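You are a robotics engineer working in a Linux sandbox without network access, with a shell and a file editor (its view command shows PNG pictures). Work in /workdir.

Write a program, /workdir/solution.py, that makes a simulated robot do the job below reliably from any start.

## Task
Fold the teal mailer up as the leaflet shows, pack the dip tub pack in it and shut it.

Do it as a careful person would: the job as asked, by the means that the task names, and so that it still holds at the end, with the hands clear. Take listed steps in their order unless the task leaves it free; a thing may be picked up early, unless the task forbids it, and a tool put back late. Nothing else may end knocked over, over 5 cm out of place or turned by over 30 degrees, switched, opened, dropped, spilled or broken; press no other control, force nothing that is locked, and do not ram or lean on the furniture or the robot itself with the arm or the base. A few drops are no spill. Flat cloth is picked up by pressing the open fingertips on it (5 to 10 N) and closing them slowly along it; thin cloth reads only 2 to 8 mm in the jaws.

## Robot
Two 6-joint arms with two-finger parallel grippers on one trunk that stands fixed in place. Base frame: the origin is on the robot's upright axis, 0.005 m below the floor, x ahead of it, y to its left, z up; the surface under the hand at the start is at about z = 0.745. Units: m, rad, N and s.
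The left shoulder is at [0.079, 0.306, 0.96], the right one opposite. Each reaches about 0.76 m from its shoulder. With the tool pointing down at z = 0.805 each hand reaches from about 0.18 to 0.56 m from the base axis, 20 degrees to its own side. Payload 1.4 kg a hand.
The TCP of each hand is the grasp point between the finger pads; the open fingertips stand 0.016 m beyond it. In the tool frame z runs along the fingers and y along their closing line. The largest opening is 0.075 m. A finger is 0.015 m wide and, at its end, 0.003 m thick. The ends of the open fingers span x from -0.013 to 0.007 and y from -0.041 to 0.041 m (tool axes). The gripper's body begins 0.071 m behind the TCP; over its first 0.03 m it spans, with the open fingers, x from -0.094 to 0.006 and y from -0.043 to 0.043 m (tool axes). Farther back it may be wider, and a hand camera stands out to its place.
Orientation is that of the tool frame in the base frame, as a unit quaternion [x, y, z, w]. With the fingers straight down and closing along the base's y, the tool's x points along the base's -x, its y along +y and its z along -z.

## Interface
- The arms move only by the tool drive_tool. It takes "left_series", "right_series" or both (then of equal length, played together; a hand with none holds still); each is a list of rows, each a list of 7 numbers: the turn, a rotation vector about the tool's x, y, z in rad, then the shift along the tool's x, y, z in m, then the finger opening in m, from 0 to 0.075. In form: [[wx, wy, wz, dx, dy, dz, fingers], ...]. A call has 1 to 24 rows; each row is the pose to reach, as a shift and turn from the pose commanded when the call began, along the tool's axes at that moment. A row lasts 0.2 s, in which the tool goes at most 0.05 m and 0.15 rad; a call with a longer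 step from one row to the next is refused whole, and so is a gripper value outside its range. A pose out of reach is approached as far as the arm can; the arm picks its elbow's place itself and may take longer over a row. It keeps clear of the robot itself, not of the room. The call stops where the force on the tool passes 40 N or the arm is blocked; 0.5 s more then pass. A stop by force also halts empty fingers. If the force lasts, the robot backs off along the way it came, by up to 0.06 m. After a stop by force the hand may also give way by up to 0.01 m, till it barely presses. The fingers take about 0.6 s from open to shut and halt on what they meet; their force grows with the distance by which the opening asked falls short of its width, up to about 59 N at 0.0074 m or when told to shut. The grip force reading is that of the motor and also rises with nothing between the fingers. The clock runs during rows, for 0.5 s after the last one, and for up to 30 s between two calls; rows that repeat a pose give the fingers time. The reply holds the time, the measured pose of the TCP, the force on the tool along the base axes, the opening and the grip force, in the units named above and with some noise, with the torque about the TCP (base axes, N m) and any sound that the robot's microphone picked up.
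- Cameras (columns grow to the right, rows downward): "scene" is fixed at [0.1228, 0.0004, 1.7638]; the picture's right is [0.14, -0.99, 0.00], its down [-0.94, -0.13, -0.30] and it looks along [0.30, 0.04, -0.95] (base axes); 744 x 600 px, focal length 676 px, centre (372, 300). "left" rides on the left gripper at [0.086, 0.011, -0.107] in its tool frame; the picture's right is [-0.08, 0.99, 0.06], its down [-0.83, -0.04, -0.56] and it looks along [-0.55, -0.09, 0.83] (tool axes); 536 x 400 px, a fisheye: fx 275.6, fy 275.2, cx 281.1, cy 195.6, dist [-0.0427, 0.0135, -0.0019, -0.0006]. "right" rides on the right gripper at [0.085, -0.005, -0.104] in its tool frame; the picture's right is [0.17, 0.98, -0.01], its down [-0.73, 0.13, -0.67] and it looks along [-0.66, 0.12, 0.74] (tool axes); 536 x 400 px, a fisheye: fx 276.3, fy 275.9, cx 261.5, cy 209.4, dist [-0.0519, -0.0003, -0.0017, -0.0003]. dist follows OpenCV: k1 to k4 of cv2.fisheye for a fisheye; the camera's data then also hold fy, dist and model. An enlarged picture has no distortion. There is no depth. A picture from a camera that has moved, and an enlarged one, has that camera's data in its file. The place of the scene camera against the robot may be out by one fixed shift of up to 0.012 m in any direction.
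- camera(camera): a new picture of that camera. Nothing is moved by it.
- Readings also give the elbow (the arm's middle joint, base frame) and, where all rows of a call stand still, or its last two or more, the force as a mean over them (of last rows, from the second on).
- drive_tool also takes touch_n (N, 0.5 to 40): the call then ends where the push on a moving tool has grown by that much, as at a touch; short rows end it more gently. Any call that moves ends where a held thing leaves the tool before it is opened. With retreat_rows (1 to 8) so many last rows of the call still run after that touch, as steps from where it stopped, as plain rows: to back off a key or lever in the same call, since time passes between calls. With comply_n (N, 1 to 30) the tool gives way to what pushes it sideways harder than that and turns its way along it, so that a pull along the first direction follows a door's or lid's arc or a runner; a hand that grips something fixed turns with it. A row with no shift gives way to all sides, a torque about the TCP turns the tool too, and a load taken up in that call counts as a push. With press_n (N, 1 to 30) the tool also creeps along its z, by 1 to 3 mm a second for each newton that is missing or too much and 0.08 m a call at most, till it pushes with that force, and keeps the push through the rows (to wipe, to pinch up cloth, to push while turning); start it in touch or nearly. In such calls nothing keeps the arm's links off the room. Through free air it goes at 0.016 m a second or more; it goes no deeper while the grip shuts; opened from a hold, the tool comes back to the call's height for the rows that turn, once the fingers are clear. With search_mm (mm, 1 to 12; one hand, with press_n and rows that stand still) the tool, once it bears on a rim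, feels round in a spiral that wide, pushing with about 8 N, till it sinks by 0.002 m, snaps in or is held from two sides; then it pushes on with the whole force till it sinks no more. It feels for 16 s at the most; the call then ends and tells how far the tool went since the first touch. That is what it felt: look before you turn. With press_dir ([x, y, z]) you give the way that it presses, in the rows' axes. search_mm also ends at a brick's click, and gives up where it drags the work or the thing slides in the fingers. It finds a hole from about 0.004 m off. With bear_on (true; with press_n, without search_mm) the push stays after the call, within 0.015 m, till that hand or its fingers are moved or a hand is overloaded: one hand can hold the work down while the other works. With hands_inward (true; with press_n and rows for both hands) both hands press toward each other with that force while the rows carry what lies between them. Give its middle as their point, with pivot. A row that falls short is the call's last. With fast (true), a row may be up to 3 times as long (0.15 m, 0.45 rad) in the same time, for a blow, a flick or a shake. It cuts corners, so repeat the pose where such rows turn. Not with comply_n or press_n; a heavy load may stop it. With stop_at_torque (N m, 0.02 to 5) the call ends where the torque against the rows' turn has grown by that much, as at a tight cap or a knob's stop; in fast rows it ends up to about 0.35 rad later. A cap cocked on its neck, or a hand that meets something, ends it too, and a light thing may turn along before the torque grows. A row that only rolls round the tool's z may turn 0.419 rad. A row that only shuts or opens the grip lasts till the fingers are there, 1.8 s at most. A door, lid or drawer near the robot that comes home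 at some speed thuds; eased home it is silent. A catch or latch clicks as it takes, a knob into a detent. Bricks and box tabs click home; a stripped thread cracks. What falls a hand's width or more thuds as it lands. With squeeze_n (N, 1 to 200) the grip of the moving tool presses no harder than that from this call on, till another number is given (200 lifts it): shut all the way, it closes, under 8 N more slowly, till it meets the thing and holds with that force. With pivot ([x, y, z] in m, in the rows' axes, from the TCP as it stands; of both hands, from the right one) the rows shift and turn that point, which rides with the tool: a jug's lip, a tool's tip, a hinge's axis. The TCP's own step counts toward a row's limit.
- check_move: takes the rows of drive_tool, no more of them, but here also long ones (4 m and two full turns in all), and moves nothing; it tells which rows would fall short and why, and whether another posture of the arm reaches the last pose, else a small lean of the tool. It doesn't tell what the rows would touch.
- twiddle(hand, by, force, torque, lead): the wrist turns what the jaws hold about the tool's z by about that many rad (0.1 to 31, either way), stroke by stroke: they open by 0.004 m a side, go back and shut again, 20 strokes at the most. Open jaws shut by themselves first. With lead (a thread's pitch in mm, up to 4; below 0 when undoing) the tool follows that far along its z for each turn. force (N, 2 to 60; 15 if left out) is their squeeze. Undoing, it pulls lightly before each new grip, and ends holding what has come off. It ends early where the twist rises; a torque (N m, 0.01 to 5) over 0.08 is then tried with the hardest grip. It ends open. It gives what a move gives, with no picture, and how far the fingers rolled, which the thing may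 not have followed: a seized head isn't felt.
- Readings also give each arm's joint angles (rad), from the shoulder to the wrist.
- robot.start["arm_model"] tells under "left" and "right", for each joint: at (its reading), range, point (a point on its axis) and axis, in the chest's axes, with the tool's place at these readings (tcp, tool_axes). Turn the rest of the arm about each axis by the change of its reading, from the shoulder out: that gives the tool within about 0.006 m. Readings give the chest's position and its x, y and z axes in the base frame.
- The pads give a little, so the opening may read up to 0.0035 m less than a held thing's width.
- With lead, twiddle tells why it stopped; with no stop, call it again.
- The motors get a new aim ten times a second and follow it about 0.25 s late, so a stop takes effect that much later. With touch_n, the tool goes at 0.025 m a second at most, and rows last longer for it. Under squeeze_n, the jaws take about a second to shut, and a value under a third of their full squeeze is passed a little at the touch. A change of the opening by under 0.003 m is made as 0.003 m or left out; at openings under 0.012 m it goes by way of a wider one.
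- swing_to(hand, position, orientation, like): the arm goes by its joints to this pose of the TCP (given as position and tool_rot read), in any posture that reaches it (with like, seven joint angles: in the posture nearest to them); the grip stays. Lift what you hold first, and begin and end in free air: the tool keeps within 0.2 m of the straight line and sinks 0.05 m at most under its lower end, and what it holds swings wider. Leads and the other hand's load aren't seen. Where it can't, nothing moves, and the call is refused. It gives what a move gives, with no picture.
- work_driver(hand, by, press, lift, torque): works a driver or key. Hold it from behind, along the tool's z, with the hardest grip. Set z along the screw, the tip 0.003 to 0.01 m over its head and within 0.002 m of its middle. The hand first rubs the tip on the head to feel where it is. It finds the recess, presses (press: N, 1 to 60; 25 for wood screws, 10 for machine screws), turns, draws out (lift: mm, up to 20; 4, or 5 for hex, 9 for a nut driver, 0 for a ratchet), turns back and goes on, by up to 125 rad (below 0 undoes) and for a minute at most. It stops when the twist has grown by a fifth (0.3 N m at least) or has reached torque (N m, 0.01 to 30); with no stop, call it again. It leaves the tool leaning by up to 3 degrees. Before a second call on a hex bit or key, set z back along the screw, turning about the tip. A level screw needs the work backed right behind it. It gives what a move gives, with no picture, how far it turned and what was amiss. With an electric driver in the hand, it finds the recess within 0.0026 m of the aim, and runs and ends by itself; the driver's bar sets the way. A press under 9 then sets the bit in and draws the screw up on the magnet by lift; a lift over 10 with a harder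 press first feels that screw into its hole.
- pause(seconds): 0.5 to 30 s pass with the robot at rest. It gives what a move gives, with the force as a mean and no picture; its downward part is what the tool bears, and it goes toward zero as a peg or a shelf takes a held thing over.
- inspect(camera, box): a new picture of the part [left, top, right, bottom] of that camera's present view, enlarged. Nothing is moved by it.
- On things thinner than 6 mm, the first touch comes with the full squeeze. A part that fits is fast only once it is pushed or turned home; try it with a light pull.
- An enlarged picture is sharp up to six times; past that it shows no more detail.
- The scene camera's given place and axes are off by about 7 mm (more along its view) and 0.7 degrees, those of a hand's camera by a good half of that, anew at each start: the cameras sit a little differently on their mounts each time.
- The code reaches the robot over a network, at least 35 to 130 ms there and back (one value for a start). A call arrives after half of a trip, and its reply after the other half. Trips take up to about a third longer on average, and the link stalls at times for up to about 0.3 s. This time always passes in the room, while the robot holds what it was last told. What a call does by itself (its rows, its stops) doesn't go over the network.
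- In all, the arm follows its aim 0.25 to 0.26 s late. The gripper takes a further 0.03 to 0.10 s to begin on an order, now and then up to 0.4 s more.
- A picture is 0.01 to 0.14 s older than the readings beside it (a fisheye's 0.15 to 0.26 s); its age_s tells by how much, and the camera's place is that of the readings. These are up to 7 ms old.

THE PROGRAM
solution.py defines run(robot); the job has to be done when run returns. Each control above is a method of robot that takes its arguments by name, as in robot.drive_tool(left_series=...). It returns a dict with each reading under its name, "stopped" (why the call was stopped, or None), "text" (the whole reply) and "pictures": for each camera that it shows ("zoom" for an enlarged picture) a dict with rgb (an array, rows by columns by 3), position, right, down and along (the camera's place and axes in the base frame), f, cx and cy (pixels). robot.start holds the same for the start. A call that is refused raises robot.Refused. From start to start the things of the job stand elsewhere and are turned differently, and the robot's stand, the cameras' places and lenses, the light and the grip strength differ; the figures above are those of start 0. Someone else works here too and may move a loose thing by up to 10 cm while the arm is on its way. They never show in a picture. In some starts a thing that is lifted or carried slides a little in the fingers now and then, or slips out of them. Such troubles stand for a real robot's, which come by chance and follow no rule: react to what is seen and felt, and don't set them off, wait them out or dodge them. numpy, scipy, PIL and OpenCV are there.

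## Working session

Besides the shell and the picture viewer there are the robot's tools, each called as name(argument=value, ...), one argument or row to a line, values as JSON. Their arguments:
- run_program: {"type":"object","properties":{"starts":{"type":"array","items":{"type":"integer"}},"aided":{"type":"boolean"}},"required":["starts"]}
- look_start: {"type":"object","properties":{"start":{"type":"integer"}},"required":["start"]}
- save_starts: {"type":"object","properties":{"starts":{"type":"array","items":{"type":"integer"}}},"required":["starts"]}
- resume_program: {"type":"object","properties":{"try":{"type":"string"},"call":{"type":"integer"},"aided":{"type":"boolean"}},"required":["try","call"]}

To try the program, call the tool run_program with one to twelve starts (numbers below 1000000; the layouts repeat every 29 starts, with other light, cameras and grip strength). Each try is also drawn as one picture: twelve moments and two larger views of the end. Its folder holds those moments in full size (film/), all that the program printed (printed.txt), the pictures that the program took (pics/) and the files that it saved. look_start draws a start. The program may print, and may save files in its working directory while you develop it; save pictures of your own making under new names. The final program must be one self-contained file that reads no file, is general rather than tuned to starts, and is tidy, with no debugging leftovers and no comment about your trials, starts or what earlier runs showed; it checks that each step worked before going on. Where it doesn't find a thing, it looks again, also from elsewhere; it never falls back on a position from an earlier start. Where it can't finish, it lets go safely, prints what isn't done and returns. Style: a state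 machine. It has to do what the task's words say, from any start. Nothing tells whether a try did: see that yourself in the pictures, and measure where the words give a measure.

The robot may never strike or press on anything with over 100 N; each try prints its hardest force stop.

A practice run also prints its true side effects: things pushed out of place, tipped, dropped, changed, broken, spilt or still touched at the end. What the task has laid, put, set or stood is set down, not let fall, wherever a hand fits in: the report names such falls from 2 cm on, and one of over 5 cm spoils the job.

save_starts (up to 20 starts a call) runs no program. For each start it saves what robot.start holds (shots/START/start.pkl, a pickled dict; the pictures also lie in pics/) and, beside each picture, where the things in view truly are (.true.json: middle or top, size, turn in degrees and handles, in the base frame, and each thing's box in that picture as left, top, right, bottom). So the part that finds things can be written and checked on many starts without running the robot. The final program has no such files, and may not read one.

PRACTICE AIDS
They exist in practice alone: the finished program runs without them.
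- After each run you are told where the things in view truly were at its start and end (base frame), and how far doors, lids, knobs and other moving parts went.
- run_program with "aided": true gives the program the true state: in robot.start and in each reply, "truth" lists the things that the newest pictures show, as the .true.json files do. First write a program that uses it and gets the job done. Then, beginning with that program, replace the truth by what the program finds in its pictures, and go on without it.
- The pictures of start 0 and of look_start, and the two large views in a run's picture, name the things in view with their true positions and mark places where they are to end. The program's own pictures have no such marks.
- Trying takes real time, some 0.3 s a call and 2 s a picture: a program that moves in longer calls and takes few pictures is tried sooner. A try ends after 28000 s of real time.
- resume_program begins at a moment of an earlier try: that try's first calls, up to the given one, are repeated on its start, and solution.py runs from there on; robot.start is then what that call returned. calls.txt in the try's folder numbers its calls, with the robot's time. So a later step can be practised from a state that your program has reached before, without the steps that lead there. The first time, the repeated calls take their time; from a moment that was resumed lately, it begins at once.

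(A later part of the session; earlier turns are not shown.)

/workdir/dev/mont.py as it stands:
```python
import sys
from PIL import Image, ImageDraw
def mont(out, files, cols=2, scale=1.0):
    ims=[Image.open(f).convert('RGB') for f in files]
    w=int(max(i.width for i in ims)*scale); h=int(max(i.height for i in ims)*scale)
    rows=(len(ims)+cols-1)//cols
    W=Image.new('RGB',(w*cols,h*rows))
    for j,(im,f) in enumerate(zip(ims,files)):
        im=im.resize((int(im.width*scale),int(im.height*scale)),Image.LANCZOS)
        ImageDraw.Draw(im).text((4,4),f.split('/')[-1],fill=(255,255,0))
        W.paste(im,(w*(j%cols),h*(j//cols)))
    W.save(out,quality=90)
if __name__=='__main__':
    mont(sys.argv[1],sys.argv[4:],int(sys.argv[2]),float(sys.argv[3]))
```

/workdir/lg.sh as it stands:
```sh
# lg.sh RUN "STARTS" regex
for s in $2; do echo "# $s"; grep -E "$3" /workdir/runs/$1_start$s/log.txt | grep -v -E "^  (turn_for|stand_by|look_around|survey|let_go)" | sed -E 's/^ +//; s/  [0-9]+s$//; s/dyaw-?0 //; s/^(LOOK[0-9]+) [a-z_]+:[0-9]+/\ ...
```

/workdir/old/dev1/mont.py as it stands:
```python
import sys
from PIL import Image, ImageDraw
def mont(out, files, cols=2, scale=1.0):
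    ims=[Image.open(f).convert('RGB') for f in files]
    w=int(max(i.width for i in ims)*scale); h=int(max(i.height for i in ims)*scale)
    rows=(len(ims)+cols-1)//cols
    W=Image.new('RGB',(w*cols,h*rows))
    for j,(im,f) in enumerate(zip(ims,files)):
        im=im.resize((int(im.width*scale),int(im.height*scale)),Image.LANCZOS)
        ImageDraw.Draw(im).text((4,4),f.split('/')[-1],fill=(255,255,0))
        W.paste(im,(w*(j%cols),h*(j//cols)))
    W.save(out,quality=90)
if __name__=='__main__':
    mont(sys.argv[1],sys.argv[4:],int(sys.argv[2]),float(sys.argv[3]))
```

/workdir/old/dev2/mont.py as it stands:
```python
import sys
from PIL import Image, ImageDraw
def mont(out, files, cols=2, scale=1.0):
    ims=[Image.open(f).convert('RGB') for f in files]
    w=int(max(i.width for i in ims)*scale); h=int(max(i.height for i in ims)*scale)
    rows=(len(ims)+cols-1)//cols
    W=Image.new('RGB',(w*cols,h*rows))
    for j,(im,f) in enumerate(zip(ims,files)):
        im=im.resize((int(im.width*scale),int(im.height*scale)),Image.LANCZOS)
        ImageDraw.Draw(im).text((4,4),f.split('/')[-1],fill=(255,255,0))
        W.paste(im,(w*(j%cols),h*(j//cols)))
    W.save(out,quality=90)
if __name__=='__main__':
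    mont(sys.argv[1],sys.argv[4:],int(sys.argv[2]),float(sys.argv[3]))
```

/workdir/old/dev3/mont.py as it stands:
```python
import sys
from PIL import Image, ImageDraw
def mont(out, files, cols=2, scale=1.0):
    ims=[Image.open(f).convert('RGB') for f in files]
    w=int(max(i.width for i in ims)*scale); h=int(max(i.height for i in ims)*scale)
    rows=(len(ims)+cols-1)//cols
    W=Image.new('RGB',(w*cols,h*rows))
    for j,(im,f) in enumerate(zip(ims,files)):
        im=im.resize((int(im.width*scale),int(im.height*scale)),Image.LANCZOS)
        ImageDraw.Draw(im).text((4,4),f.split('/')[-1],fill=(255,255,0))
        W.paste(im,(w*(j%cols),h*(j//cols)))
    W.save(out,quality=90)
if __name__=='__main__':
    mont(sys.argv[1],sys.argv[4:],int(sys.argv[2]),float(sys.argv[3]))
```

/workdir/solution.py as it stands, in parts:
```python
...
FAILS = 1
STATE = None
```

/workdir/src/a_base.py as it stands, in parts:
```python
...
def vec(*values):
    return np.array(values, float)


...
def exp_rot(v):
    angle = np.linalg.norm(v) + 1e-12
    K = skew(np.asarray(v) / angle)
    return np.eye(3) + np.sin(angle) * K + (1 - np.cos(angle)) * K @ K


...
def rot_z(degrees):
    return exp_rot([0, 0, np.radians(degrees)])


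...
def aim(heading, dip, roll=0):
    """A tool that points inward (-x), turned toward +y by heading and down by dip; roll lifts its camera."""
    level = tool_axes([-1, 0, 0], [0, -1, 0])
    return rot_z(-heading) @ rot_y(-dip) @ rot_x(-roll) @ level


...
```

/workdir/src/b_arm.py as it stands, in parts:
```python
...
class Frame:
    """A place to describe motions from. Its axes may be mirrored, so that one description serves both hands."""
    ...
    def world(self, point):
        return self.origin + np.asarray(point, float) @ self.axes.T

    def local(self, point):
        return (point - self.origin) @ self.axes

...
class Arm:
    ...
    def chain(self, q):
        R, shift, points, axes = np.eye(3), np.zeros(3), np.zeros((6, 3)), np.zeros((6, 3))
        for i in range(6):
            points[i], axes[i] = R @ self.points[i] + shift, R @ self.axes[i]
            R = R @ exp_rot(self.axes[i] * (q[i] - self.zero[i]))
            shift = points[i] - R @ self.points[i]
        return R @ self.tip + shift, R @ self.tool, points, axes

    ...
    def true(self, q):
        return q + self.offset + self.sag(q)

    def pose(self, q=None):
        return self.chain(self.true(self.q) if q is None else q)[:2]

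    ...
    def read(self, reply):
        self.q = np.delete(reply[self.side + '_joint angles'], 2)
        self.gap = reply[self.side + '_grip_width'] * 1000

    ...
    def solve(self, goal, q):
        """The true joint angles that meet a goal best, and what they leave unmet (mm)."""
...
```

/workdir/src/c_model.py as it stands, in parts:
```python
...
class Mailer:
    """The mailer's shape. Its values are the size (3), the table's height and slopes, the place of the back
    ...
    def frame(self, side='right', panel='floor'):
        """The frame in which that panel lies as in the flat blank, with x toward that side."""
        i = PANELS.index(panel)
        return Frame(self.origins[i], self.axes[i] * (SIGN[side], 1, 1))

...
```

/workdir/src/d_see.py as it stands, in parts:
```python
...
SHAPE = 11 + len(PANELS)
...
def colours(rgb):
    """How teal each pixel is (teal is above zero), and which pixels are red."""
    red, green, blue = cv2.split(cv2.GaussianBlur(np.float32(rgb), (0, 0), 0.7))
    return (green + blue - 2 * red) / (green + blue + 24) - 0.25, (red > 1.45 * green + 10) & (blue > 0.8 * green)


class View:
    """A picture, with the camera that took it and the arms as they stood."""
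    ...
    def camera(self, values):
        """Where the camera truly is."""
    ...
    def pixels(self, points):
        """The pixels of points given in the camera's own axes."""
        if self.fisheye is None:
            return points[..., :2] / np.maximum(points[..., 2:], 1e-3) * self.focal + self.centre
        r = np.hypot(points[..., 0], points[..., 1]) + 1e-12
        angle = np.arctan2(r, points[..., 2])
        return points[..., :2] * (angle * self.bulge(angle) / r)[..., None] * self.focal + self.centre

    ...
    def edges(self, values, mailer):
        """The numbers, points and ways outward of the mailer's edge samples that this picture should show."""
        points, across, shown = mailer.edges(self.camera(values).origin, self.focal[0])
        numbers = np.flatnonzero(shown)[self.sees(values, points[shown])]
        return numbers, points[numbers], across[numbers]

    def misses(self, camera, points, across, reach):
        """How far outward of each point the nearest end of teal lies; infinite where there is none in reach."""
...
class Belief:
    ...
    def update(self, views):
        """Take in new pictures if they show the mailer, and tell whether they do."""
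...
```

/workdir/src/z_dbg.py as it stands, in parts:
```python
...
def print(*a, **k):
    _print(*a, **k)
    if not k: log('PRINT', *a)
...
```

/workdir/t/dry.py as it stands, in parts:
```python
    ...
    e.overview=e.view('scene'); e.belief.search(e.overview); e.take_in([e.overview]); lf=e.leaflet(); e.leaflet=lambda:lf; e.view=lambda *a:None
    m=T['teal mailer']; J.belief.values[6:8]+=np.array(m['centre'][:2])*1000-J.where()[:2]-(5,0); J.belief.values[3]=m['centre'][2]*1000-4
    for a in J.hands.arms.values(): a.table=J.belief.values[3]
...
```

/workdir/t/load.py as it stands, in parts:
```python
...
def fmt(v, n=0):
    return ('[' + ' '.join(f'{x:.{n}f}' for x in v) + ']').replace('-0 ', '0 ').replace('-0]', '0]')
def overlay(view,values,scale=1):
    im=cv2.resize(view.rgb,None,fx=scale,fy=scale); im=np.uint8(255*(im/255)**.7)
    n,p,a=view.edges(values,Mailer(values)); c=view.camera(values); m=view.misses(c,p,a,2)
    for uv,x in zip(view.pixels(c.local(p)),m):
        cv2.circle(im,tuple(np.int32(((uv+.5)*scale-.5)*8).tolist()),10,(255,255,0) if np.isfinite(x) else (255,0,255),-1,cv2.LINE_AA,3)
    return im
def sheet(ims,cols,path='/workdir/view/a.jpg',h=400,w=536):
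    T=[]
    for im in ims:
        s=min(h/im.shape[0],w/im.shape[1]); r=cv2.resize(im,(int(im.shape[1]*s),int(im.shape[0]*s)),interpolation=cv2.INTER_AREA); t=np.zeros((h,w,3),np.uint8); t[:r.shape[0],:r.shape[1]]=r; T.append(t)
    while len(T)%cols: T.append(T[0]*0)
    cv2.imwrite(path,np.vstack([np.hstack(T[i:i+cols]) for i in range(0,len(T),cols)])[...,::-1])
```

```bash
cd /workdir && ls runs/085_start3/pics | grep -E "^(69|70)" ; python3 dev/mont.py view/a.jpg 3 0.9 runs/085_start24/pics/695_zoom.png runs/085_start24/pics/696_left.png runs/085_start24/pics/697_right.png runs/085_start3/pics/755_zoom.png runs/085_start3/pics/756_left.png runs/085_start3/pics/757_right.png
```

```text
690_zoom.json
690_zoom.png
691_left.json
691_left.png
692_right.json
692_right.png
```

View /workdir/view/a.jpg

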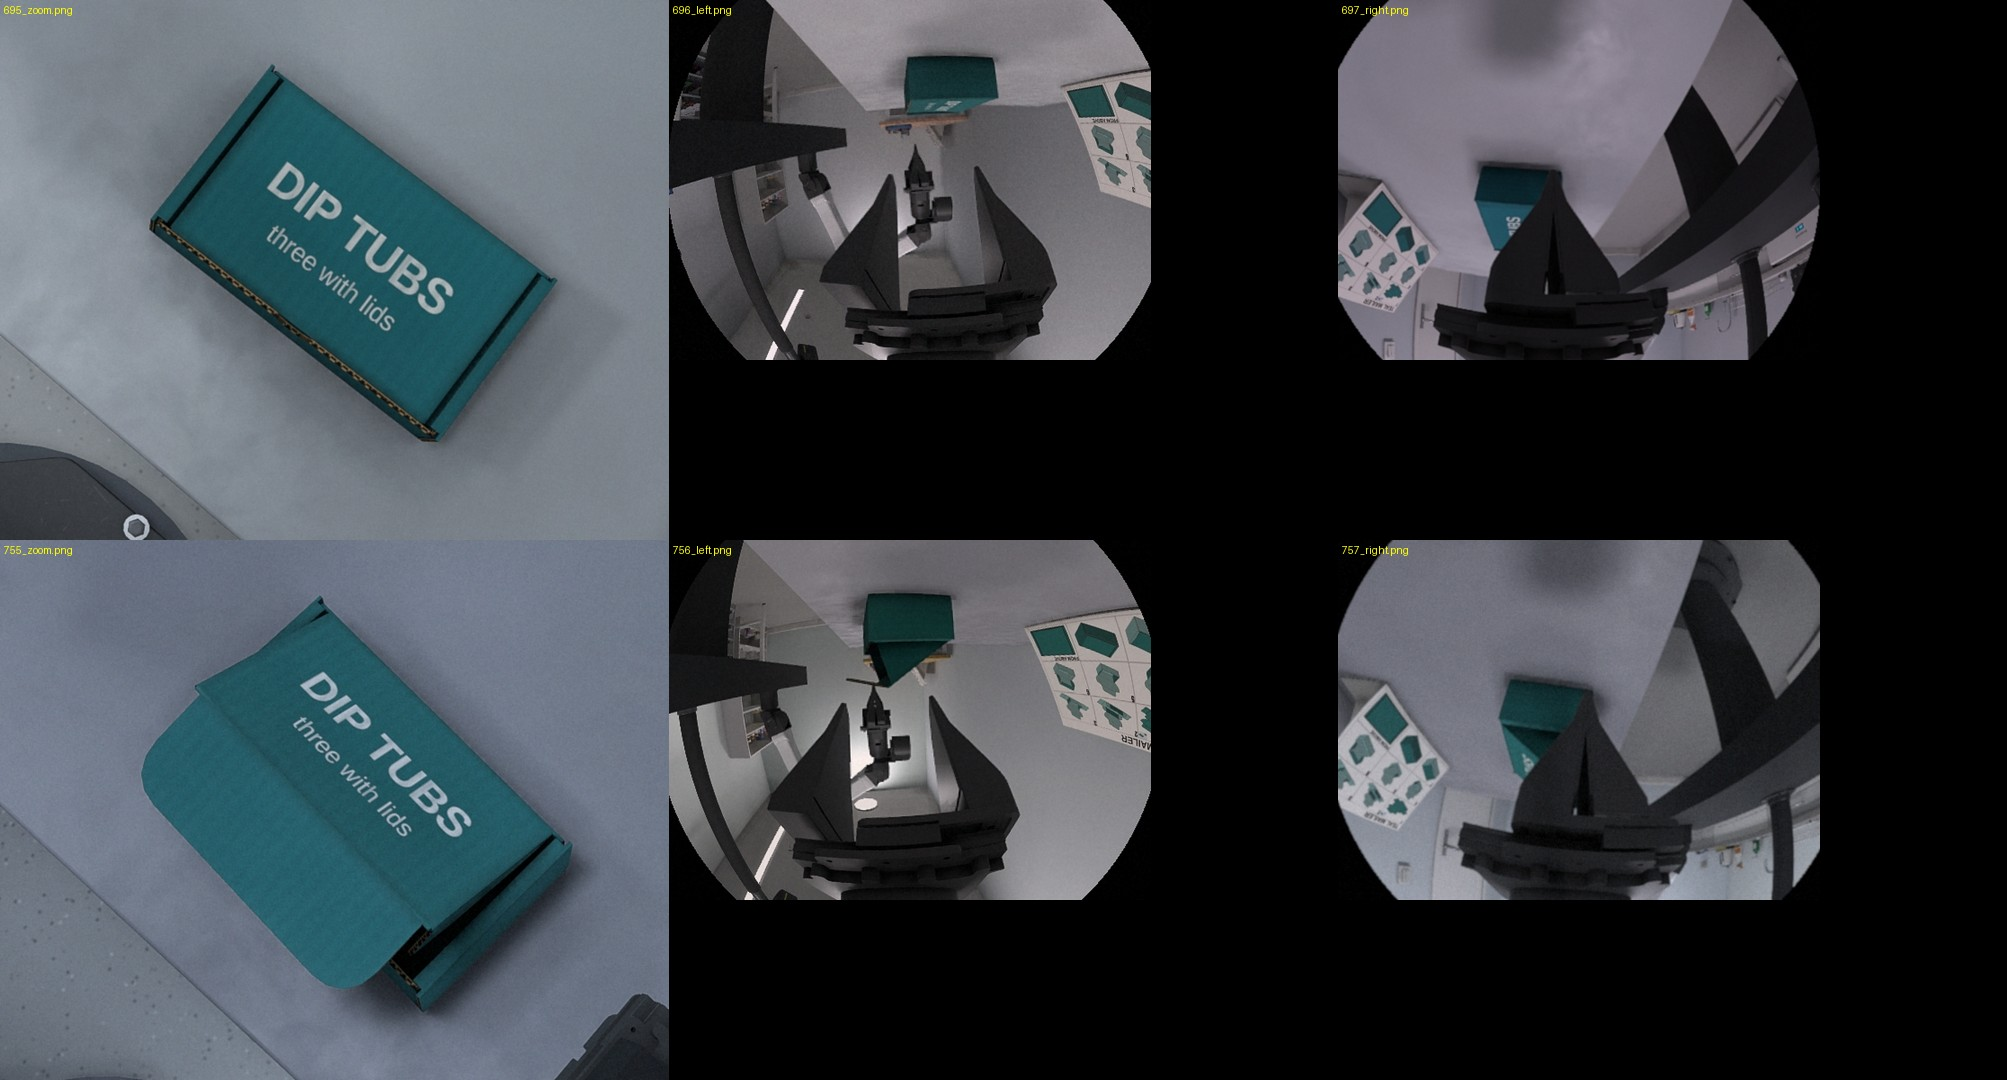

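```bash
cd /workdir && grep -n -A14 "def stop\|def back_stop" dev/steps.py | head -40; sh lg.sh 085 21 '.' | sed -n '/STATE fold_wing_right/,$p' | head -75
```

```text
194:def back_stop(b,s,a,w,H):
195-    P,go=b.hand(s); S=lambda u,v: P([u,w+v,30],aim(-28,35),0,at=BALL)
196-    approach(b,s,a,S(a+60,50)); go(S(10,16),S(0,7)); b.st('stop',s); b.mark('stop')
197-
198-def tuck(b,s,a,w,H):
199-    o=OTHER[s]; P,go=b.hand(s); l=2*w-3; nm='lid flap'; R=down(20); k=np.sign(R[1,1])
200-    def T(psi,phi,g,f=0,up=0):
201-        return P(vec(0,w,H)+rot_x(psi)@(vec(0,0,l+up)+rot_x(phi)@[0,1.5,29]),rot_x(max(0,psi-25))@R,g,at=vec(0,-k*g/2,0),force=rot_x(psi)@[0,-.2*f,-f],firm=IN_PLANE)
202-    def U(psi,tool,g,f=0):
203-        return P(vec(0,w,H)+rot_x(psi)@[0,2,l-24],rot_x(tool)@R,g,at=vec(0,k*g/2,0),force=[0,0,-f],firm=IN_PLANE)
204-    go(T(0,56,40)._replace(point=P.world([a+120,0,H+l+55])),by_joints=True); go(T(0,56,40,up=35))
205-    for psi,D,g,f in ((0,60,40,1),(4,88,40,2.5),(12,108,36,3.5),(25,113,33,3),(40,113,33,2.5),(55,113,33,2.5),(62,113,33,2.5),(70,112,33,2.5)):
206-        b.go({s:[T(psi,D,g,f)],o:[P(force=[0,-f*np.sin(np.radians(psi))*.7,0])]},step=8); b.st(f'{psi}/{D}','lr',nm)
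207-    b.pic(s); b.mark('tucked')
208-    b.go({s:[U(71,30,33,1),U(73,10,33,1),U(75,0,33,1)],o:[P()]},step=8); b.st('out',s,nm)
STATE fold_wing_right call 502 t=681 real=1153
LOOK40 ok 332/387 [491 5 -91] d[-10 22 -5] dyaw3 F:89/90 B:89/89
48 l[59 -61 91] e[-1 0 0] F[0 0 0] g38.4 
49 l[35 -58 27] e[0 1 3] F[0 0 0] g38.4 
92 l[34 -60 25] e[-1 0 1] F[0 0 0] g2.0 
52 l[37 -61 21] e[2 -2 -3] F[0 0 -14] g2.0 lid=-5 
LOOK41 ok 322/383 [490 5 -91] d[-10 21 -5] dyaw3 F:89/90 B:89/88 flap:64/56
62 r[110 85 93] e[-2 -2 -2] F[1 -1 0] g49.6 
63 r[114 60 93] e[1 -2 -2] F[0 -2 0] g49.2 flap=65 Rw=22 
42 r[112 54 94] e[-1 2 -1] F[0 -4 0] g49.2 Rw=28 
42 r[108 42 95] e[-1 0 -1] F[-1 -3 0] g49.2 Rw=48 
42 r[101 30 97] e[-1 -5 -1] F[-3 0 0] g49.6 Rw=67 
42 r[100 31 98] e[-2 -4 -1] F[-2 -1 0] g49.6 
42 r[91 31 104] e[-1 1 2] F[-3 0 0] g49.6 Rw=81 
42 r[81 32 105] e[0 3 2] F[-2 0 -1] g49.6 Rw=96 
65 r[56 24 103] e[-2 -7 0] F[-1 1 0] g49.6 flap=57 Rw=123 
STOP stopped in row 6 (right hand): the held thing left the tool; the comma
66 r[60 54 101] e[2 6 -2] F[-1 -1 1] g12.4 m[440 -17 739 -96 0] Rw=168 
68 r[92 30 102] e[-1 -1 -1] F[1 0 1] g33.2 Rw=99 
69 r[146 31 101] e[2 2 -2] F[-1 0 0] g50.4 
LOOK42 ok 305/361 [488 2 -93] d[-10 23 -5] dyaw3 F:89/90 B:89/88
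STATE fold_wing_left call 557 t=749 real=1305
LOOK43 ok 303/350 [490 3 -92] d[-11 23 -4] dyaw3 F:89/89 B:89/89
48 r[60 -62 91] e[0 -1 0] F[0 0 1] g41.6 
49 r[37 -60 24] e[2 0 0] F[0 0 0] g41.6 
92 r[35 -59 24] e[0 1 1] F[0 0 0] g2.0 m[443 -17 739 -95 0] 
52 r[37 -59 23] e[2 0 -1] F[0 0 -14] g2.0 
LOOK44 ok 311/385 [491 3 -92] d[-11 23 -4] dyaw3 F:89/90 B:89/89
62 l[118 85 86] e[6 -2 -8] F[-2 1 0] g49.2 Lw=-4 
63 l[114 50 86] e[0 -12 -9] F[-1 0 0] g49.2 Lw=1 
42 l[111 36 88] e[-2 -16 -7] F[-2 0 0] g49.2 
42 l[112 45 90] e[-1 -7 -5] F[-1 0 0] g49.2 
42 l[112 49 90] e[-1 -3 -5] F[-1 0 0] g49.2 
42 l[104 42 96] e[-5 -1 0] F[0 0 2] g49.2 
42 l[98 39 100] e[-3 4 1] F[0 0 1] g49.2 
42 l[100 34 99] e[-1 -1 0] F[-1 0 1] g49.2 
42 l[89 34 103] e[-3 4 2] F[0 0 1] g49.2 
42 l[91 31 103] e[-1 0 2] F[-1 1 0] g49.2 
42 l[80 35 104] e[-2 5 1] F[0 0 0] g49.2 
42 l[80 28 103] e[-2 -2 0] F[0 1 0] g49.2 
65 l[63 32 99] e[5 1 -4] F[-3 0 -1] g48.8 m[444 -18 739 -97 0] Lw=-1 
66 l[67 56 98] e[8 8 -5] F[-3 -1 0] g12.8 B=90 Lw=3 
68 l[93 33 101] e[-1 3 -2] F[1 -1 0] g33.6 
69 l[147 27 98] e[3 -2 -5] F[-1 0 0] g50.4 m[443 -17 739 -95 0] Lw=1 
LOOK45 ok 324/395 [491 3 -92] d[-11 22 -4] dyaw4 F:89/90 B:89/90
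STATE fold_wing_left call 618 t=814 real=1484
LOOK46 ok 323/386 [491 3 -92] d[-11 22 -4] dyaw4 F:89/90 B:89/90
62 l[118 83 85] e[7 -5 -10] F[-2 0 0] g50.4 m[444 -18 739 -97 0] Lw=-3 
63 l[115 51 86] e[1 -11 -9] F[-1 0 0] g50.4 Lw=1 
42 l[107 35 88] e[-6 -17 -7] F[0 0 0] g50.4 
42 l[111 45 91] e[-2 -7 -4] F[0 0 0] g50.4 
42 l[113 55 95] e[0 3 0] F[0 -1 0] g50.4 
42 l[106 41 94] e[-3 -1 -2] F[0 0 1] g50.4 
42 l[98 37 101] e[-3 2 2] F[0 0 1] g50.4 
42 l[89 34 103] e[-2 4 1] F[0 0 1] g50.4 
42 l[80 34 104] e[-2 5 2] F[0 0 0] g50.4 
42 l[80 27 103] e[-1 -2 0] F[-1 1 0] g50.4 
65 l[64 33 99] e[5 2 -4] F[-4 0 -2] g50.4 Lw=-2 
66 l[66 56 97] e[8 8 -5] F[-3 -1 0] g13.2 lid=-3 Lw=3 
68 l[93 33 100] e[-1 3 -2] F[1 -1 1] g34.4 
69 l[148 27 97] e[4 -2 -6] F[-1 0 0] g50.4 
LOOK47 ok 308/378 [492 3 -93] d[-11 22 -4] dyaw3 F:89/90 B:89/90
STATE fold_wing_left call 658 t=854 real=1626
LOOK48 ok 313/376 [491 2 -93] d[-11 22 -4] dyaw3 F:90/90 B:89/90
62 l[119 85 85] e[7 -3 -10] F[-2 0 0] g50.4 Lw=-4 
63 l[114 51 86] e[1 -11 -9] F[-1 0 0] g50.4 Lw=1 
42 l[105 35 87] e[-8 -17 -7] F[1 0 1] g50.4 
42 l[112 45 91] e[-1 -6 -3] F[0 1 0] g50.4 
42 l[113 50 93] e[0 -2 -2] F[0 0 0] g50.4 
42 l[106 41 93] e[-3 -2 -3] F[0 0 1] g50.4 
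42 l[98 38 98] e[-3 4 0] F[0 0 1] g50.4 
42 l[89 33 103] e[-3 3 2] F[0 0 1] g50.4 
42 l[80 34 103] e[-2 5 1] F[0 0 0] g50.4 
42 l[80 29 103] e[-1 0 1] F[0 0 0] g50.4 
65 l[63 32 100] e[5 1 -2] F[-3 0 -1] g50.4 Lw=-2 
```

```bash
cd /workdir && cat t/load.py; ls runs/085_start21/pics | tail -40 | grep png | tr '\n' ' '; sed -n '570,590p' runs/085_start21/calls.txt | cut -c1-100
```

```text
import glob,pickle,json,time,sys
for f in sorted(glob.glob('/workdir/src/[a-y]_*.py')): exec(compile(open(f).read(),f,'exec'))
np.set_printoptions(precision=1, suppress=True, linewidth=200)
def fmt(v, n=0):
    return ('[' + ' '.join(f'{x:.{n}f}' for x in v) + ']').replace('-0 ', '0 ').replace('-0]', '0]')
def overlay(view,values,scale=1):
    im=cv2.resize(view.rgb,None,fx=scale,fy=scale); im=np.uint8(255*(im/255)**.7)
    n,p,a=view.edges(values,Mailer(values)); c=view.camera(values); m=view.misses(c,p,a,2)
    for uv,x in zip(view.pixels(c.local(p)),m):
        cv2.circle(im,tuple(np.int32(((uv+.5)*scale-.5)*8).tolist()),10,(255,255,0) if np.isfinite(x) else (255,0,255),-1,cv2.LINE_AA,3)
    return im
def sheet(ims,cols,path='/workdir/view/a.jpg',h=400,w=536):
    T=[]
    for im in ims:
        s=min(h/im.shape[0],w/im.shape[1]); r=cv2.resize(im,(int(im.shape[1]*s),int(im.shape[0]*s)),interpolation=cv2.INTER_AREA); t=np.zeros((h,w,3),np.uint8); t[:r.shape[0],:r.shape[1]]=r; T.append(t)
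    while len(T)%cols: T.append(T[0]*0)
    cv2.imwrite(path,np.vstack([np.hstack(T[i:i+cols]) for i in range(0,len(T),cols)])[...,::-1])
665_left.png 666_right.png 669_zoom.png 670_left.png 671_right.png 705_zoom.png 706_left.png 707_right.png 710_zoom.png 711_left.png 712_right.png 746_zoom.png 747_left.png 748_right.png 751_zoom.png 752_left.png 753_right.png 789_zoom.png 790_left.png 791_right.png 570 766.4 s drive_tool
571 766.5 s check_move
572 768.4 s drive_tool
573 768.5 s check_move
574 770.5 s drive_tool
575 770.6 s check_move
576 774.4 s drive_tool
577 774.5 s inspect
578 774.6 s camera
579 774.7 s camera
580 775.3 s check_move
581 777.9 s drive_tool
582 778.0 s check_move
583 779.6 s drive_tool
584 779.8 s check_move
585 781.0 s drive_tool
586 781.1 s check_move
587 782.1 s drive_tool
588 782.2 s check_move
589 783.2 s drive_tool
590 783.3 s check_move
```

```bash
cd /workdir && cat > t/lk.py <<'E'
exec(open('/workdir/t/load.py').read())
HALT=[];FAILS=0;STATE=None
import io,zlib
def loads(b, robot=None):
    class U(pickle.Unpickler):
        def persistent_load(self, n): return robot if n == 'robot' else globals()[n]
    return U(io.BytesIO(zlib.decompress(b))).load()
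def _set(s, d):
    s.__dict__.update(d); s.rgb = cv2.imdecode(s.rgb, 1); s.teal, s.red = colours(s.rgb / s.white)
View.__setstate__=_set
def look(run,start,n): return loads(open(f'/workdir/runs/{run:03d}_start{start}/look_{n}.bin','rb').read())
if __name__=='__main__' and len(sys.argv)>3 and sys.argv[0].endswith('lk.py'):
    run,start=map(int,sys.argv[1:3]); ims=[]
    for n in sys.argv[3:]:
        b,views,truth,c=look(run,start,int(n)); ok=b.update(views)
        print(n,c,ok,fmt(b['size'],1),fmt(b.values[12:SHAPE]),fmt(b['left joints']*1000),fmt(b['right joints']*1000))
        ims+=[overlay(v,b.values) for v in views]+[np.zeros((9,9,3),np.uint8)]*(3-len(views))
    sheet(ims,3)
E
python3 t/lk.py 85 21 41 44
```

```text
41 fold_wing:1461 True [94.3 59.2 60.9] [89 89 -5 64 90 90 90 80 100 0 90 90 90 80 100 0] [-58 4 17 76 1 -9] [63 -6 11 -51 11 -13]
44 fold_wing:1461 True [94.3 59.2 60.8] [89 89 0 53 90 90 90 80 100 1 90 90 90 80 100 101] [-58 2 18 76 1 -9] [64 -7 11 -51 10 -13]
```

View /workdir/view/a.jpg

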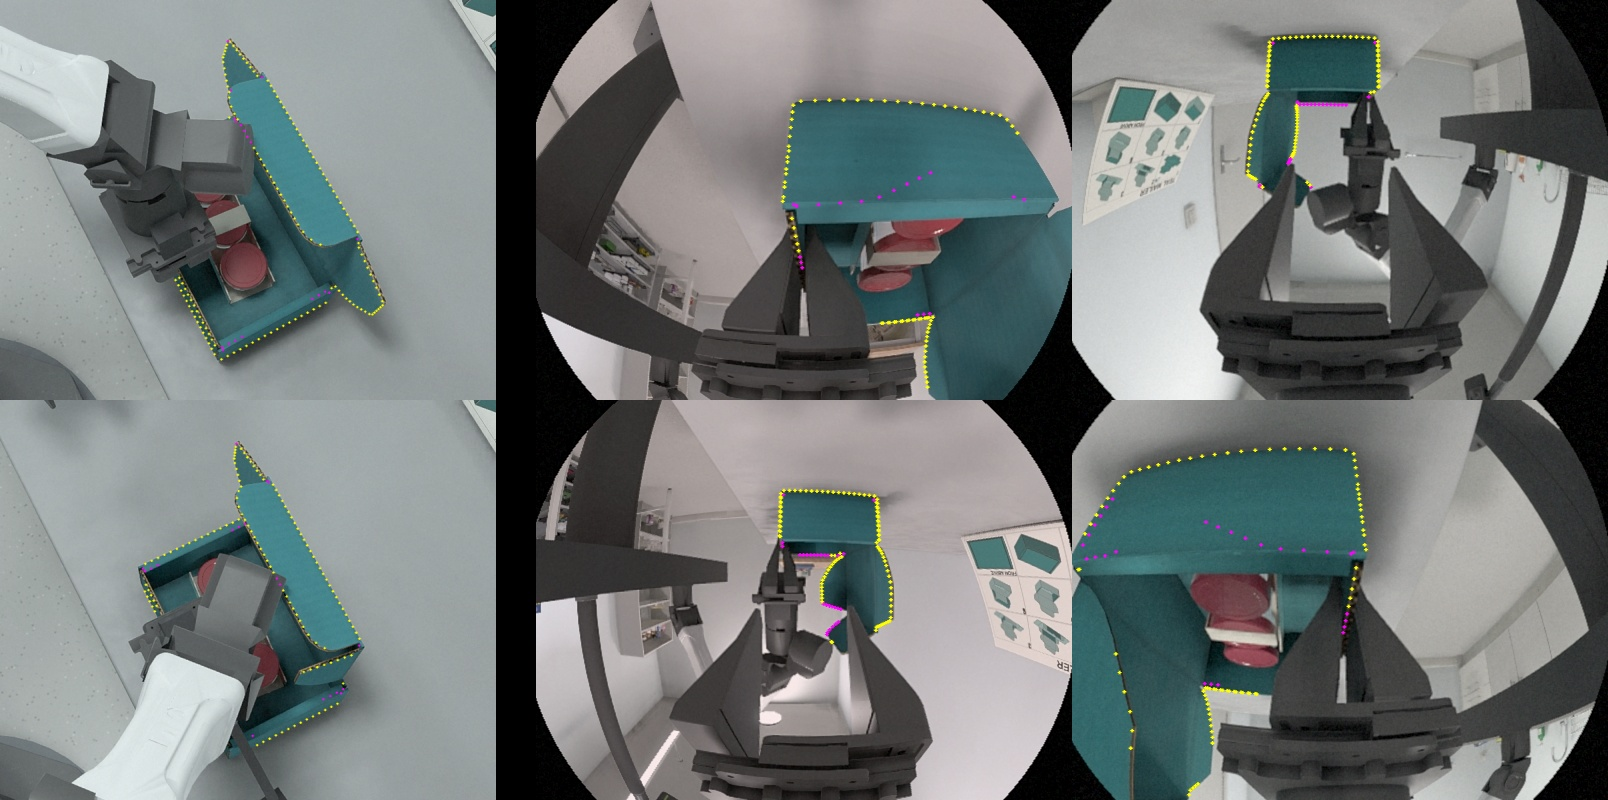

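```bash
cd /workdir && ls runs/085_start21/film; cat > t/w1.py <<'E'
exec(open('/workdir/t/lk.py').read())
b,views,truth,c=look(85,21,44); b.update(views)
mv=pickle.load(open('/workdir/runs/085_start21/moves.pkl','rb'))
arm=views[1].arms['left']; arm.offset=b['left joints']+b['left play']/2
box=Mailer(b.values).frame('left')
k=[i for i,m in enumerate(mv) if m[0].startswith('fold_wing:1462') and m[1]=='left'][0]
for m in mv[k-1:k+4]:
    tip,R=arm.pose(arm.true(m[2])); print(m[0],m[1],fmt(m[2],2),fmt((m[3]-m[2])*1000),fmt(m[4]),fmt(box.local(tip)),fmt((box.axes.T@R).T.ravel(),2))
print(fmt(arm.low,2),fmt(arm.high,2)); print(arm.axes)
print(fmt(b['left'],3),fmt(b['right'],3),fmt(b['scene'],3),fmt(b['table']))
for n in range(2,45,3):
    b,views,truth,c=look(85,21,n); print(n,c,fmt(b['left joints']*1000),fmt(b['right joints']*1000),fmt(b['table']))
E
python3 t/w1.py
```

```text
00_0s.png
01_38s.png
02_72s.png
03_106s.png
04_147s.png
05_215s.png
06_342s.png
07_485s.png
08_623s.png
09_707s.png
10_828s.png
11_945s.png
turn_for:888 left [-0.24 0.56 1.77 1.13 0.52 -1.97] [-1 13 -14 7 -29 -14] [-1 1 -1 1 -1 -1] [255 -45 128] [0.45 -0.10 -0.89 0.14 0.99 -0.04 -0.88 0.11 -0.46]
fold_wing:1462 left [0.11 1.10 1.00 0.92 0.36 -1.51] [15 -45 15 -32 -26 23] [1 -1 1 -1 -1 1] [118 110 86] [0.35 -0.02 -0.94 0.01 1.00 -0.02 -0.94 -0.00 -0.35]
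fold_wing:1463 left [0.12 0.98 1.24 0.84 0.35 -1.51] [-1 -38 2 -11 -24 -1] [-1 -1 1 -1 -1 -1] [114 75 85] [0.35 -0.06 -0.94 -0.00 1.00 -0.06 -0.94 -0.02 -0.35]
follow:342 left [0.12 0.94 1.33 0.79 0.34 -1.48] [7 -35 -4 1 -23 0] [-1 -1 1 -1 -1 1] [111 61 86] [0.33 -0.09 -0.94 0.00 1.00 -0.09 -0.94 -0.03 -0.33]
follow:342 left [0.12 0.94 1.32 0.77 0.34 -1.50] [2 -37 -22 -11 2 -9] [-1 -1 -1 -1 1 -1] [111 70 89] [0.33 -0.03 -0.94 -0.00 1.00 -0.03 -0.94 -0.01 -0.33]
[-2.58 -0.25 0.03 -1.54 0.03 -2.06] [3.02 2.06 3.05 1.54 3.11 2.06]
[[ 0.   0.  -1. ]
 [ 0.1  1.   0. ]
 [ 0.1  1.   0. ]
 [ 0.1  1.   0. ]
 [ 1.  -0.1  0. ]
 [-0.  -0.   1. ]]
[2.492 0.833 -0.479 -0.003 0.002 0.002] [1.323 0.579 0.117 0.004 -0.007 -0.002] [9.961 13.840 -0.628 0.004 0.000 0.059] [733 -10 3]
2 calibrate:817 [0 0 0 0 0 0] [0 0 0 0 0 0] [737 -8 0]
5 calibrate:817 [-21 16 -25 94 -1 7] [40 -31 36 -47 11 -15] [737 -11 1]
8 look_around:920 [-32 12 -20 99 1 1] [47 -25 21 -43 11 -15] [737 -11 1]
11 ease_strip:1041 [-43 12 -15 98 1 -5] [51 -16 16 -45 10 -14] [736 -11 1]
14 crease_back:1139 [-48 8 -6 94 -1 -6] [55 -13 11 -44 14 -14] [736 -9 1]
17 fold_ear:1200 [-50 11 1 86 1 -4] [58 -6 10 -47 12 -14] [733 -13 2]
20 raise_strip:1208 [-52 9 4 85 2 -6] [59 -5 9 -47 11 -14] [733 -13 2]
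23 fold_ear:1189 [-54 8 6 83 3 -6] [60 -3 7 -46 10 -15] [733 -13 2]
26 fold_ear:1200 [-56 7 6 84 1 -9] [60 -5 8 -47 9 -15] [733 -11 2]
29 comb_ears:1239 [-56 8 5 84 0 -10] [59 -6 9 -48 9 -15] [733 -10 2]
32 roll_side:1278 [-57 6 13 76 0 -9] [61 -5 9 -49 9 -15] [733 -10 2]
35 put_pack_in:1409 [-58 6 14 76 0 -10] [61 -4 9 -49 9 -15] [733 -10 2]
38 fold_flap:1434 [-58 7 14 76 0 -10] [62 -4 9 -49 9 -15] [732 -10 2]
41 fold_wing:1461 [-58 6 15 76 1 -9] [62 -6 11 -50 9 -14] [733 -10 2]
44 fold_wing:1461 [-58 2 18 76 1 -9] [64 -7 10 -51 10 -13] [733 -10 3]
```

View /workdir/runs/085_start21/film/10_828s.png

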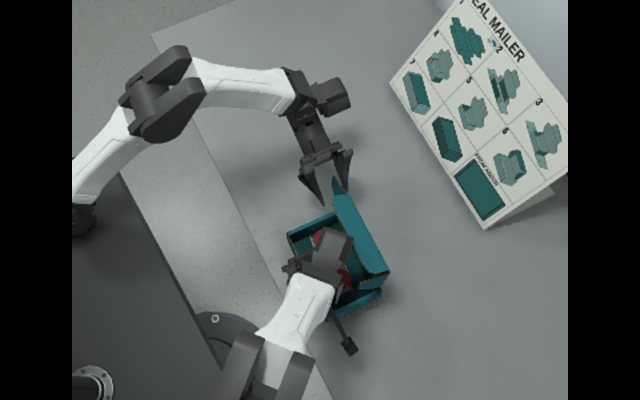

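```bash
cd /workdir && sed -n '618,642p' runs/085_start21/calls.txt | cut -c1-100 | tr '\n' ';'; sh lg.sh 085 "24 3" 'STATE fold_wing|fold_wing:146[23]|LOOK4[0-9]'
```

```text
618 814.3 s camera;619 815.4 s check_move;620 816.4 s drive_tool;621 816.5 s inspect;622 816.6 s camera;623 816.7 s camera;624 817.3 s check_move;625 819.9 s drive_tool;626 820.0 s check_move;627 821.6 s drive_tool;628 821.7 s check_move;629 822.9 s drive_tool;630 823.0 s check_move;631 824.0 s drive_tool;632 824.1 s check_move;633 825.1 s drive_tool;634 825.2 s check_move;635 826.4 s drive_tool;636 826.5 s check_move;637 827.7 s drive_tool;638 827.8 s check_move;639 829.2 s drive_tool;640 829.3 s check_move;641 830.5 s drive_tool;642 830.6 s check_move;# 24
STATE fold_wing_right call 502 t=676 real=1154
LOOK40 ok 370/411 [480 -4 -91] d[-7 0 -2] F:88/90 B:89/89
LOOK41 ok 304/364 [482 -4 -91] d[-8 0 -1] F:89/90 B:89/89
62 r[119 84 89] e[-1 -2 -2] F[1 0 1] g49.6 
63 r[123 59 87] e[1 -2 -4] F[0 -1 0] g49.4 Rw=15 
LOOK42 ok 272/329 [480 -7 -92] d[-7 0 -1] F:89/90 B:89/89
STATE fold_wing_left call 555 t=744 real=1309
LOOK43 ok 313/353 [480 -6 -91] d[-8 1 -1] dyaw1 F:89/90 B:89/89
LOOK44 ok 291/351 [482 -6 -92] d[-7 1 -1] F:89/90 B:89/89
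62 l[121 83 87] e[1 -2 -6] F[0 0 1] g50.3 
63 l[123 56 86] e[2 -4 -7] F[0 -1 1] g50.0 Lw=15 
LOOK45 ok 272/329 [480 -3 -91] d[-7 1 -1] F:89/90 B:89/89
LOOK46 ok 381/432 [481 -4 -91] d[-7 1 -1] F:89/90 B:89/89
LOOK47 ok 306/345 [495 -7 -92] d[-8 1 -1] dyaw1 F:89/89 B:90/91 Lw:90/96 Rw:90/98
# 3
LOOK40 ok 150/177 [484 4 -91] d[1 -2 -6] F:89/90 B:89/89
LOOK41 ok 222/254 [484 4 -91] d[1 -2 -6] F:89/90 B:89/89
LOOK42 ok 156/181 [484 3 -91] d[1 -2 -6] F:89/90 B:89/89
LOOK43 ok 316/356 [484 4 -91] d[1 -2 -6] F:89/90 B:89/89
LOOK44 ok 245/312 [485 5 -91] d[0 -2 -6] F:89/90 B:89/89
LOOK45 ok 262/303 [487 4 -91] d[0 -1 -6] F:89/90 B:89/89
STATE fold_wing_right call 563 t=759 real=1228
LOOK46 ok 344/388 [487 4 -91] d[0 -2 -6] F:89/90 B:89/89
LOOK47 ok 297/363 [490 -2 -90] d[0 -2 -6] F:89/90 B:88/89 flap:68/57
62 r[115 83 98] e[-2 -1 -1] F[1 0 1] g49.7 Rbe=90 
63 r[118 55 96] e[-1 -5 -2] F[0 -1 1] g49.7 lid=2 Rw=15 
LOOK48 ok 246/314 [488 -4 -91] d[0 -2 -6] F:89/90 B:89/91
STATE fold_wing_left call 619 t=824 real=1375
LOOK49 ok 249/325 [489 -3 -91] d[-1 -1 -6] F:89/90 B:89/91
62 l[115 83 95] e[-2 -1 -3] F[1 0 1] g49.0 
63 l[118 55 95] e[-1 -4 -3] F[1 -2 1] g49.0 Lw=16 
STATE fold_wing_right call 707 t=924 real=1623
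STATE fold_wing_right call 728 t=947 real=1664
```

```bash
cd /workdir && cat > t/w1.py <<'E'
exec(open('/workdir/t/lk.py').read())
b,views,truth,c=look(85,21,46); b.update(views)
job=loads(open('/workdir/runs/085_start21/mark_618.bin','rb').read())[0]; ov=job.eyes.overview
mv=pickle.load(open('/workdir/runs/085_start21/moves.pkl','rb'))
arm=views[1].arms['left']; arm.offset=b['left joints']+b['left play']/2
print(fmt(b['left play']*1000),fmt(views[1].arms['right'].axes.ravel(),1))
k=[i for i,m in enumerate(mv) if m[0].startswith('fold_wing:1462') and m[1]=='left'][1]
im=cv2.imread('/workdir/runs/085_start21/film/10_828s.png')[:,72:568]; s=6; im=cv2.resize(im,None,fx=s,fy=s,interpolation=cv2.INTER_CUBIC); im=np.uint8(255*(im/255)**.7)
cam=ov.camera(b.values)
def dot(p,c,r=3):
    for uv in np.reshape(ov.pixels(cam.local(p)),(-1,2)): cv2.circle(im,tuple(np.int32((uv+.5)*s*2/3).tolist()),r,c,-1)
m=mv[k+6]; tip,R,P,_=arm.chain(arm.true(m[2])); print(fmt(Mailer(b.values).frame('left').local(tip)))
dot(tip+vec((0,25,0),(0,-25,0),(-94,43,-87),(-94,-43,-87))@R.T,(0,0,255),4); dot(P,(255,0,0),5); dot(np.vstack(Mailer(b.values).corners),(0,255,255),2)
cv2.imwrite('/workdir/view/a.jpg',im[350:1750,900:2100][::2,::2] if 0 else cv2.resize(im[350:1750,900:2100],None,fx=.65,fy=.65,interpolation=cv2.INTER_AREA))
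E
python3 t/w1.py
```

```text
[-2 0 0 -3 2 -1] [0.0 0.0 1.0 0.4 0.9 0.0 0.4 0.9 0.0 0.4 0.9 0.0 -0.9 0.4 -0.0 0.0 -0.0 -1.0]
[97 62 102]
```

View /workdir/view/a.jpg

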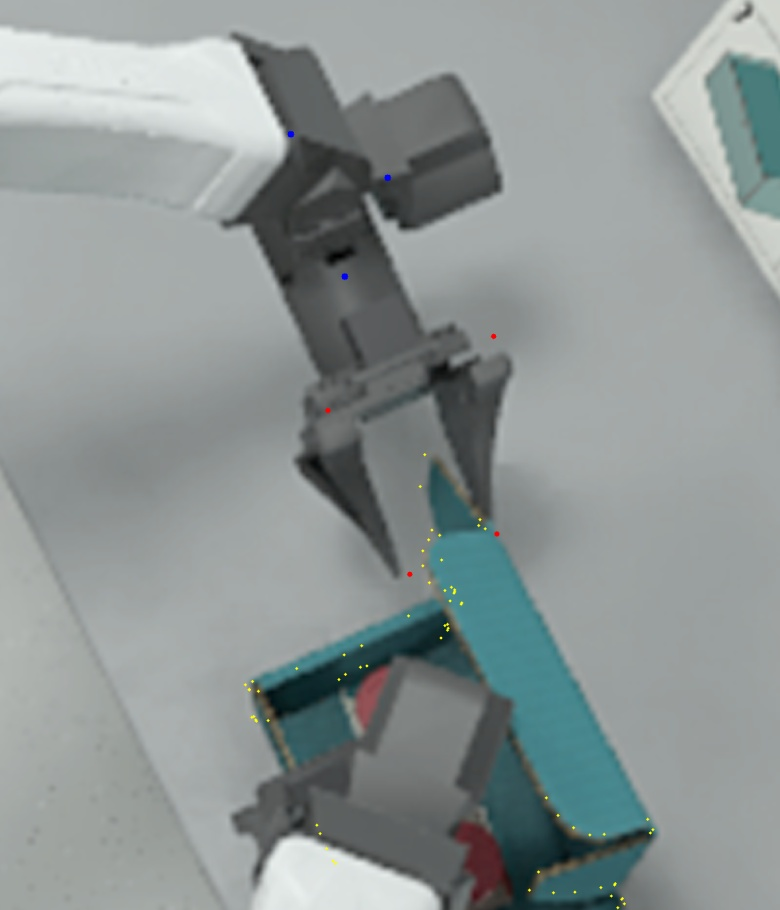

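```bash
cd /workdir && for d in runs/08[135]_start*; do echo -n "${d:5}: "; grep -E "LOOK(1|2|6|7|11|16|22|30|40) " $d/log.txt | sed -E 's/.*LOOK([0-9]+).* d(\[[^]]*\]) dyaw([-0-9]+).*/\1\2\3/' | tr '\n' ' '; echo; done
```

```text
081_start1: 1[-9 -19 4]-1 2[0 -3 -1]-1 6[-1 -2 -4]0 7[-1 -2 -3]-0 11[1 -1 -6]0 16[-2 -1 -4]0 22[-1 -1 -4]0 
081_start11: 1[-1 5 10]1 2[-4 -1 -1]1 6[-13 -2 0]1 7[-13 -2 0]1 11[-12 0 0]-0 16[-13 -1 0]0 22[-13 0 1]0 30[-13 -1 1]0 
081_start24: 1[16 -5 3]0 2[0 -1 -3]-0 6[-6 0 -2]0 7[-6 0 -2]0 11[-6 -1 -2]0 
083_start1: 1[-9 -19 4]-1 2[0 -3 0]-1 6[-1 -3 -3]-0 7[-1 -3 -3]-0 11[2 -3 -5]-0 16[-1 -2 -4]-0 22[-1 -1 -4]0 30[0 -2 -4]0 40[-1 -1 -4]-0 
083_start11: 1[-1 5 10]1 2[-5 -1 -1]1 6[-13 -1 -1]1 7[-13 -1 -1]1 11[-12 0 0]0 16[-13 -1 1]-0 22[-13 0 2]0 30[-12 0 2]-0 40[-12 -1 1]-0 
083_start21: 1[-7 -5 0]0 2[-8 3 -3]1 6[-16 14 0]3 7[-17 14 0]3 11[-12 18 -4]2 16[-9 19 -5]2 22[-11 19 -5]3 30[-10 21 -5]3 
083_start22: 1[-3 -19 0]-0 2[-3 -19 0]-0 
083_start24: 1[16 -5 3]0 2[-1 -1 -3]-0 6[-5 -1 -3]0 7[-5 -1 -3]0 11[-5 -1 -3]-0 16[-5 -2 -3]1 22[-6 -2 -3]0 30[-6 -1 -2]0 40[-6 0 -2]1 
085_start11: 1[-1 5 10]1 2[-4 -1 1]1 6[-11 -1 1]0 7[-11 -1 1]0 11[-12 -1 0]-0 16[-12 -1 1]-0 22[-12 0 1]0 30[-12 -1 1]-1 
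085_start21: 1[-7 -5 0]0 2[-8 3 -3]1 6[-16 14 0]3 7[-17 14 0]3 11[-13 18 -3]3 16[-10 19 -4]3 22[-11 21 -5]3 30[-9 21 -5]3 40[-10 22 -5]3 
085_start22: 1[-5 -15 -1]-0 2[1 -2 3]-0 6[1 -3 -2]-0 7[1 -3 -2]-0 11[74 -39 -3]-110 
085_start24: 1[16 -5 3]0 2[0 -1 -3]-0 6[-6 0 -2]0 7[-6 0 -1]0 11[-6 0 -2]0 16[-6 -1 -2]1 22[-7 0 -3]0 30[-7 0 -2]0 40[-7 0 -2]-0 
085_start3: 1[-2 -7 6]0 2[2 -3 3]0 6[1 -4 -5]0 7[1 -4 -5]0 11[2 -2 -5]0 16[3 -1 -5]-0 22[1 -3 -6]-0 30[0 -1 -7]-0 40[1 -2 -6]-0 
085_start6: 1[-13 -1 -3]0 2[6 -3 -1]0 6[9 1 -5]1 7[9 1 -5]1 11[7 1 -5]1 16[7 1 -5]1 
```

```bash
cd /workdir
cat > t/c1.py <<'E'
exec(open('/workdir/t/lk.py').read())
from multiprocessing import Pool
import os
def one(job):
    run,start,n=job
    b,views,truth,c=look(run,start,n); m=truth.get('teal mailer')
    if not m or m['tilt']>.6 or len(views)<2 or not b.update(views): return []
    out=[]; M=Mailer(b.values); box=M.frame()
    T=Frame(np.array(m['centre'])*1000,rot_z(m['yaw']))
    for v in views:
        cam=v.camera(b.values); num,p,a=v.edges(b.values,M)
        if len(p)<25: continue
        for reach in (3,2.5,2,2):
            pix=np.linalg.norm(p-cam.origin,axis=1)/v.focal[0]; r=reach+pix
            e=np.minimum(v.misses(cam,p,a,r),r); wt=((1-(e/r)**2)/(.5+pix))**2
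            J=-np.c_[a,np.cross(p-box.origin,a)]; Hh=(J.T*wt)@J
            d=np.linalg.solve(Hh+np.diag([1e-2]*3+[1e3]*3),(J.T*wt)@e); R=exp_rot(d[3:])
            cam=Frame(box.origin+d[:3]+R@(cam.origin-box.origin),R@cam.axes)
        arm=v.arms.get(v.name)
        out.append(dict(run=run,start=start,n=n,c=c,name=v.name,o=T.world(box.local(cam.origin)),R=T.axes@box.axes.T@cam.axes,H=Hh,pivot=T.origin,
            q=arm and arm.q,way=arm and arm.way,force=arm and arm.goal.force,gap=arm and (arm.gap,arm.goal.gap),mo=v.mount.origin,mR=v.mount.axes,co=v.carrier.origin,err=b[v.name],
            off=arm and b[v.name+' joints'],size=b['size'],tsize=m.get('size')))
    return out
jobs=[(r,s,int(f.split('_')[-1][:-4])) for r,s in ((85,21),(85,11),(85,24),(85,3),(83,1),(85,6)) for f in glob.glob(f'/workdir/runs/{r:03d}_start{s}/look_*.bin')]
with Pool(os.cpu_count()) as P: R=sum(P.map(one,jobs),[])
pickle.dump(R,open('/workdir/t/c1.pkl','wb')); print(len(R),os.cpu_count())
b,views,truth,c=look(85,21,30); print(truth['teal mailer'],b['size'])
E
time OMP_NUM_THREADS=1 python3 t/c1.py
```

```text
567 2
{'name': 'teal mailer', 'centre': [0.435, -0.013, 0.739], 'size': [0.19, 0.119, 0.003], 'yaw': -94.0, 'tilt': 0, 'foot_top_z': [0.737, 0.74]} [94.5 59.3 61. ]
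real	0m50.263s
user	1m35.922s
sys	0m0.331s
```

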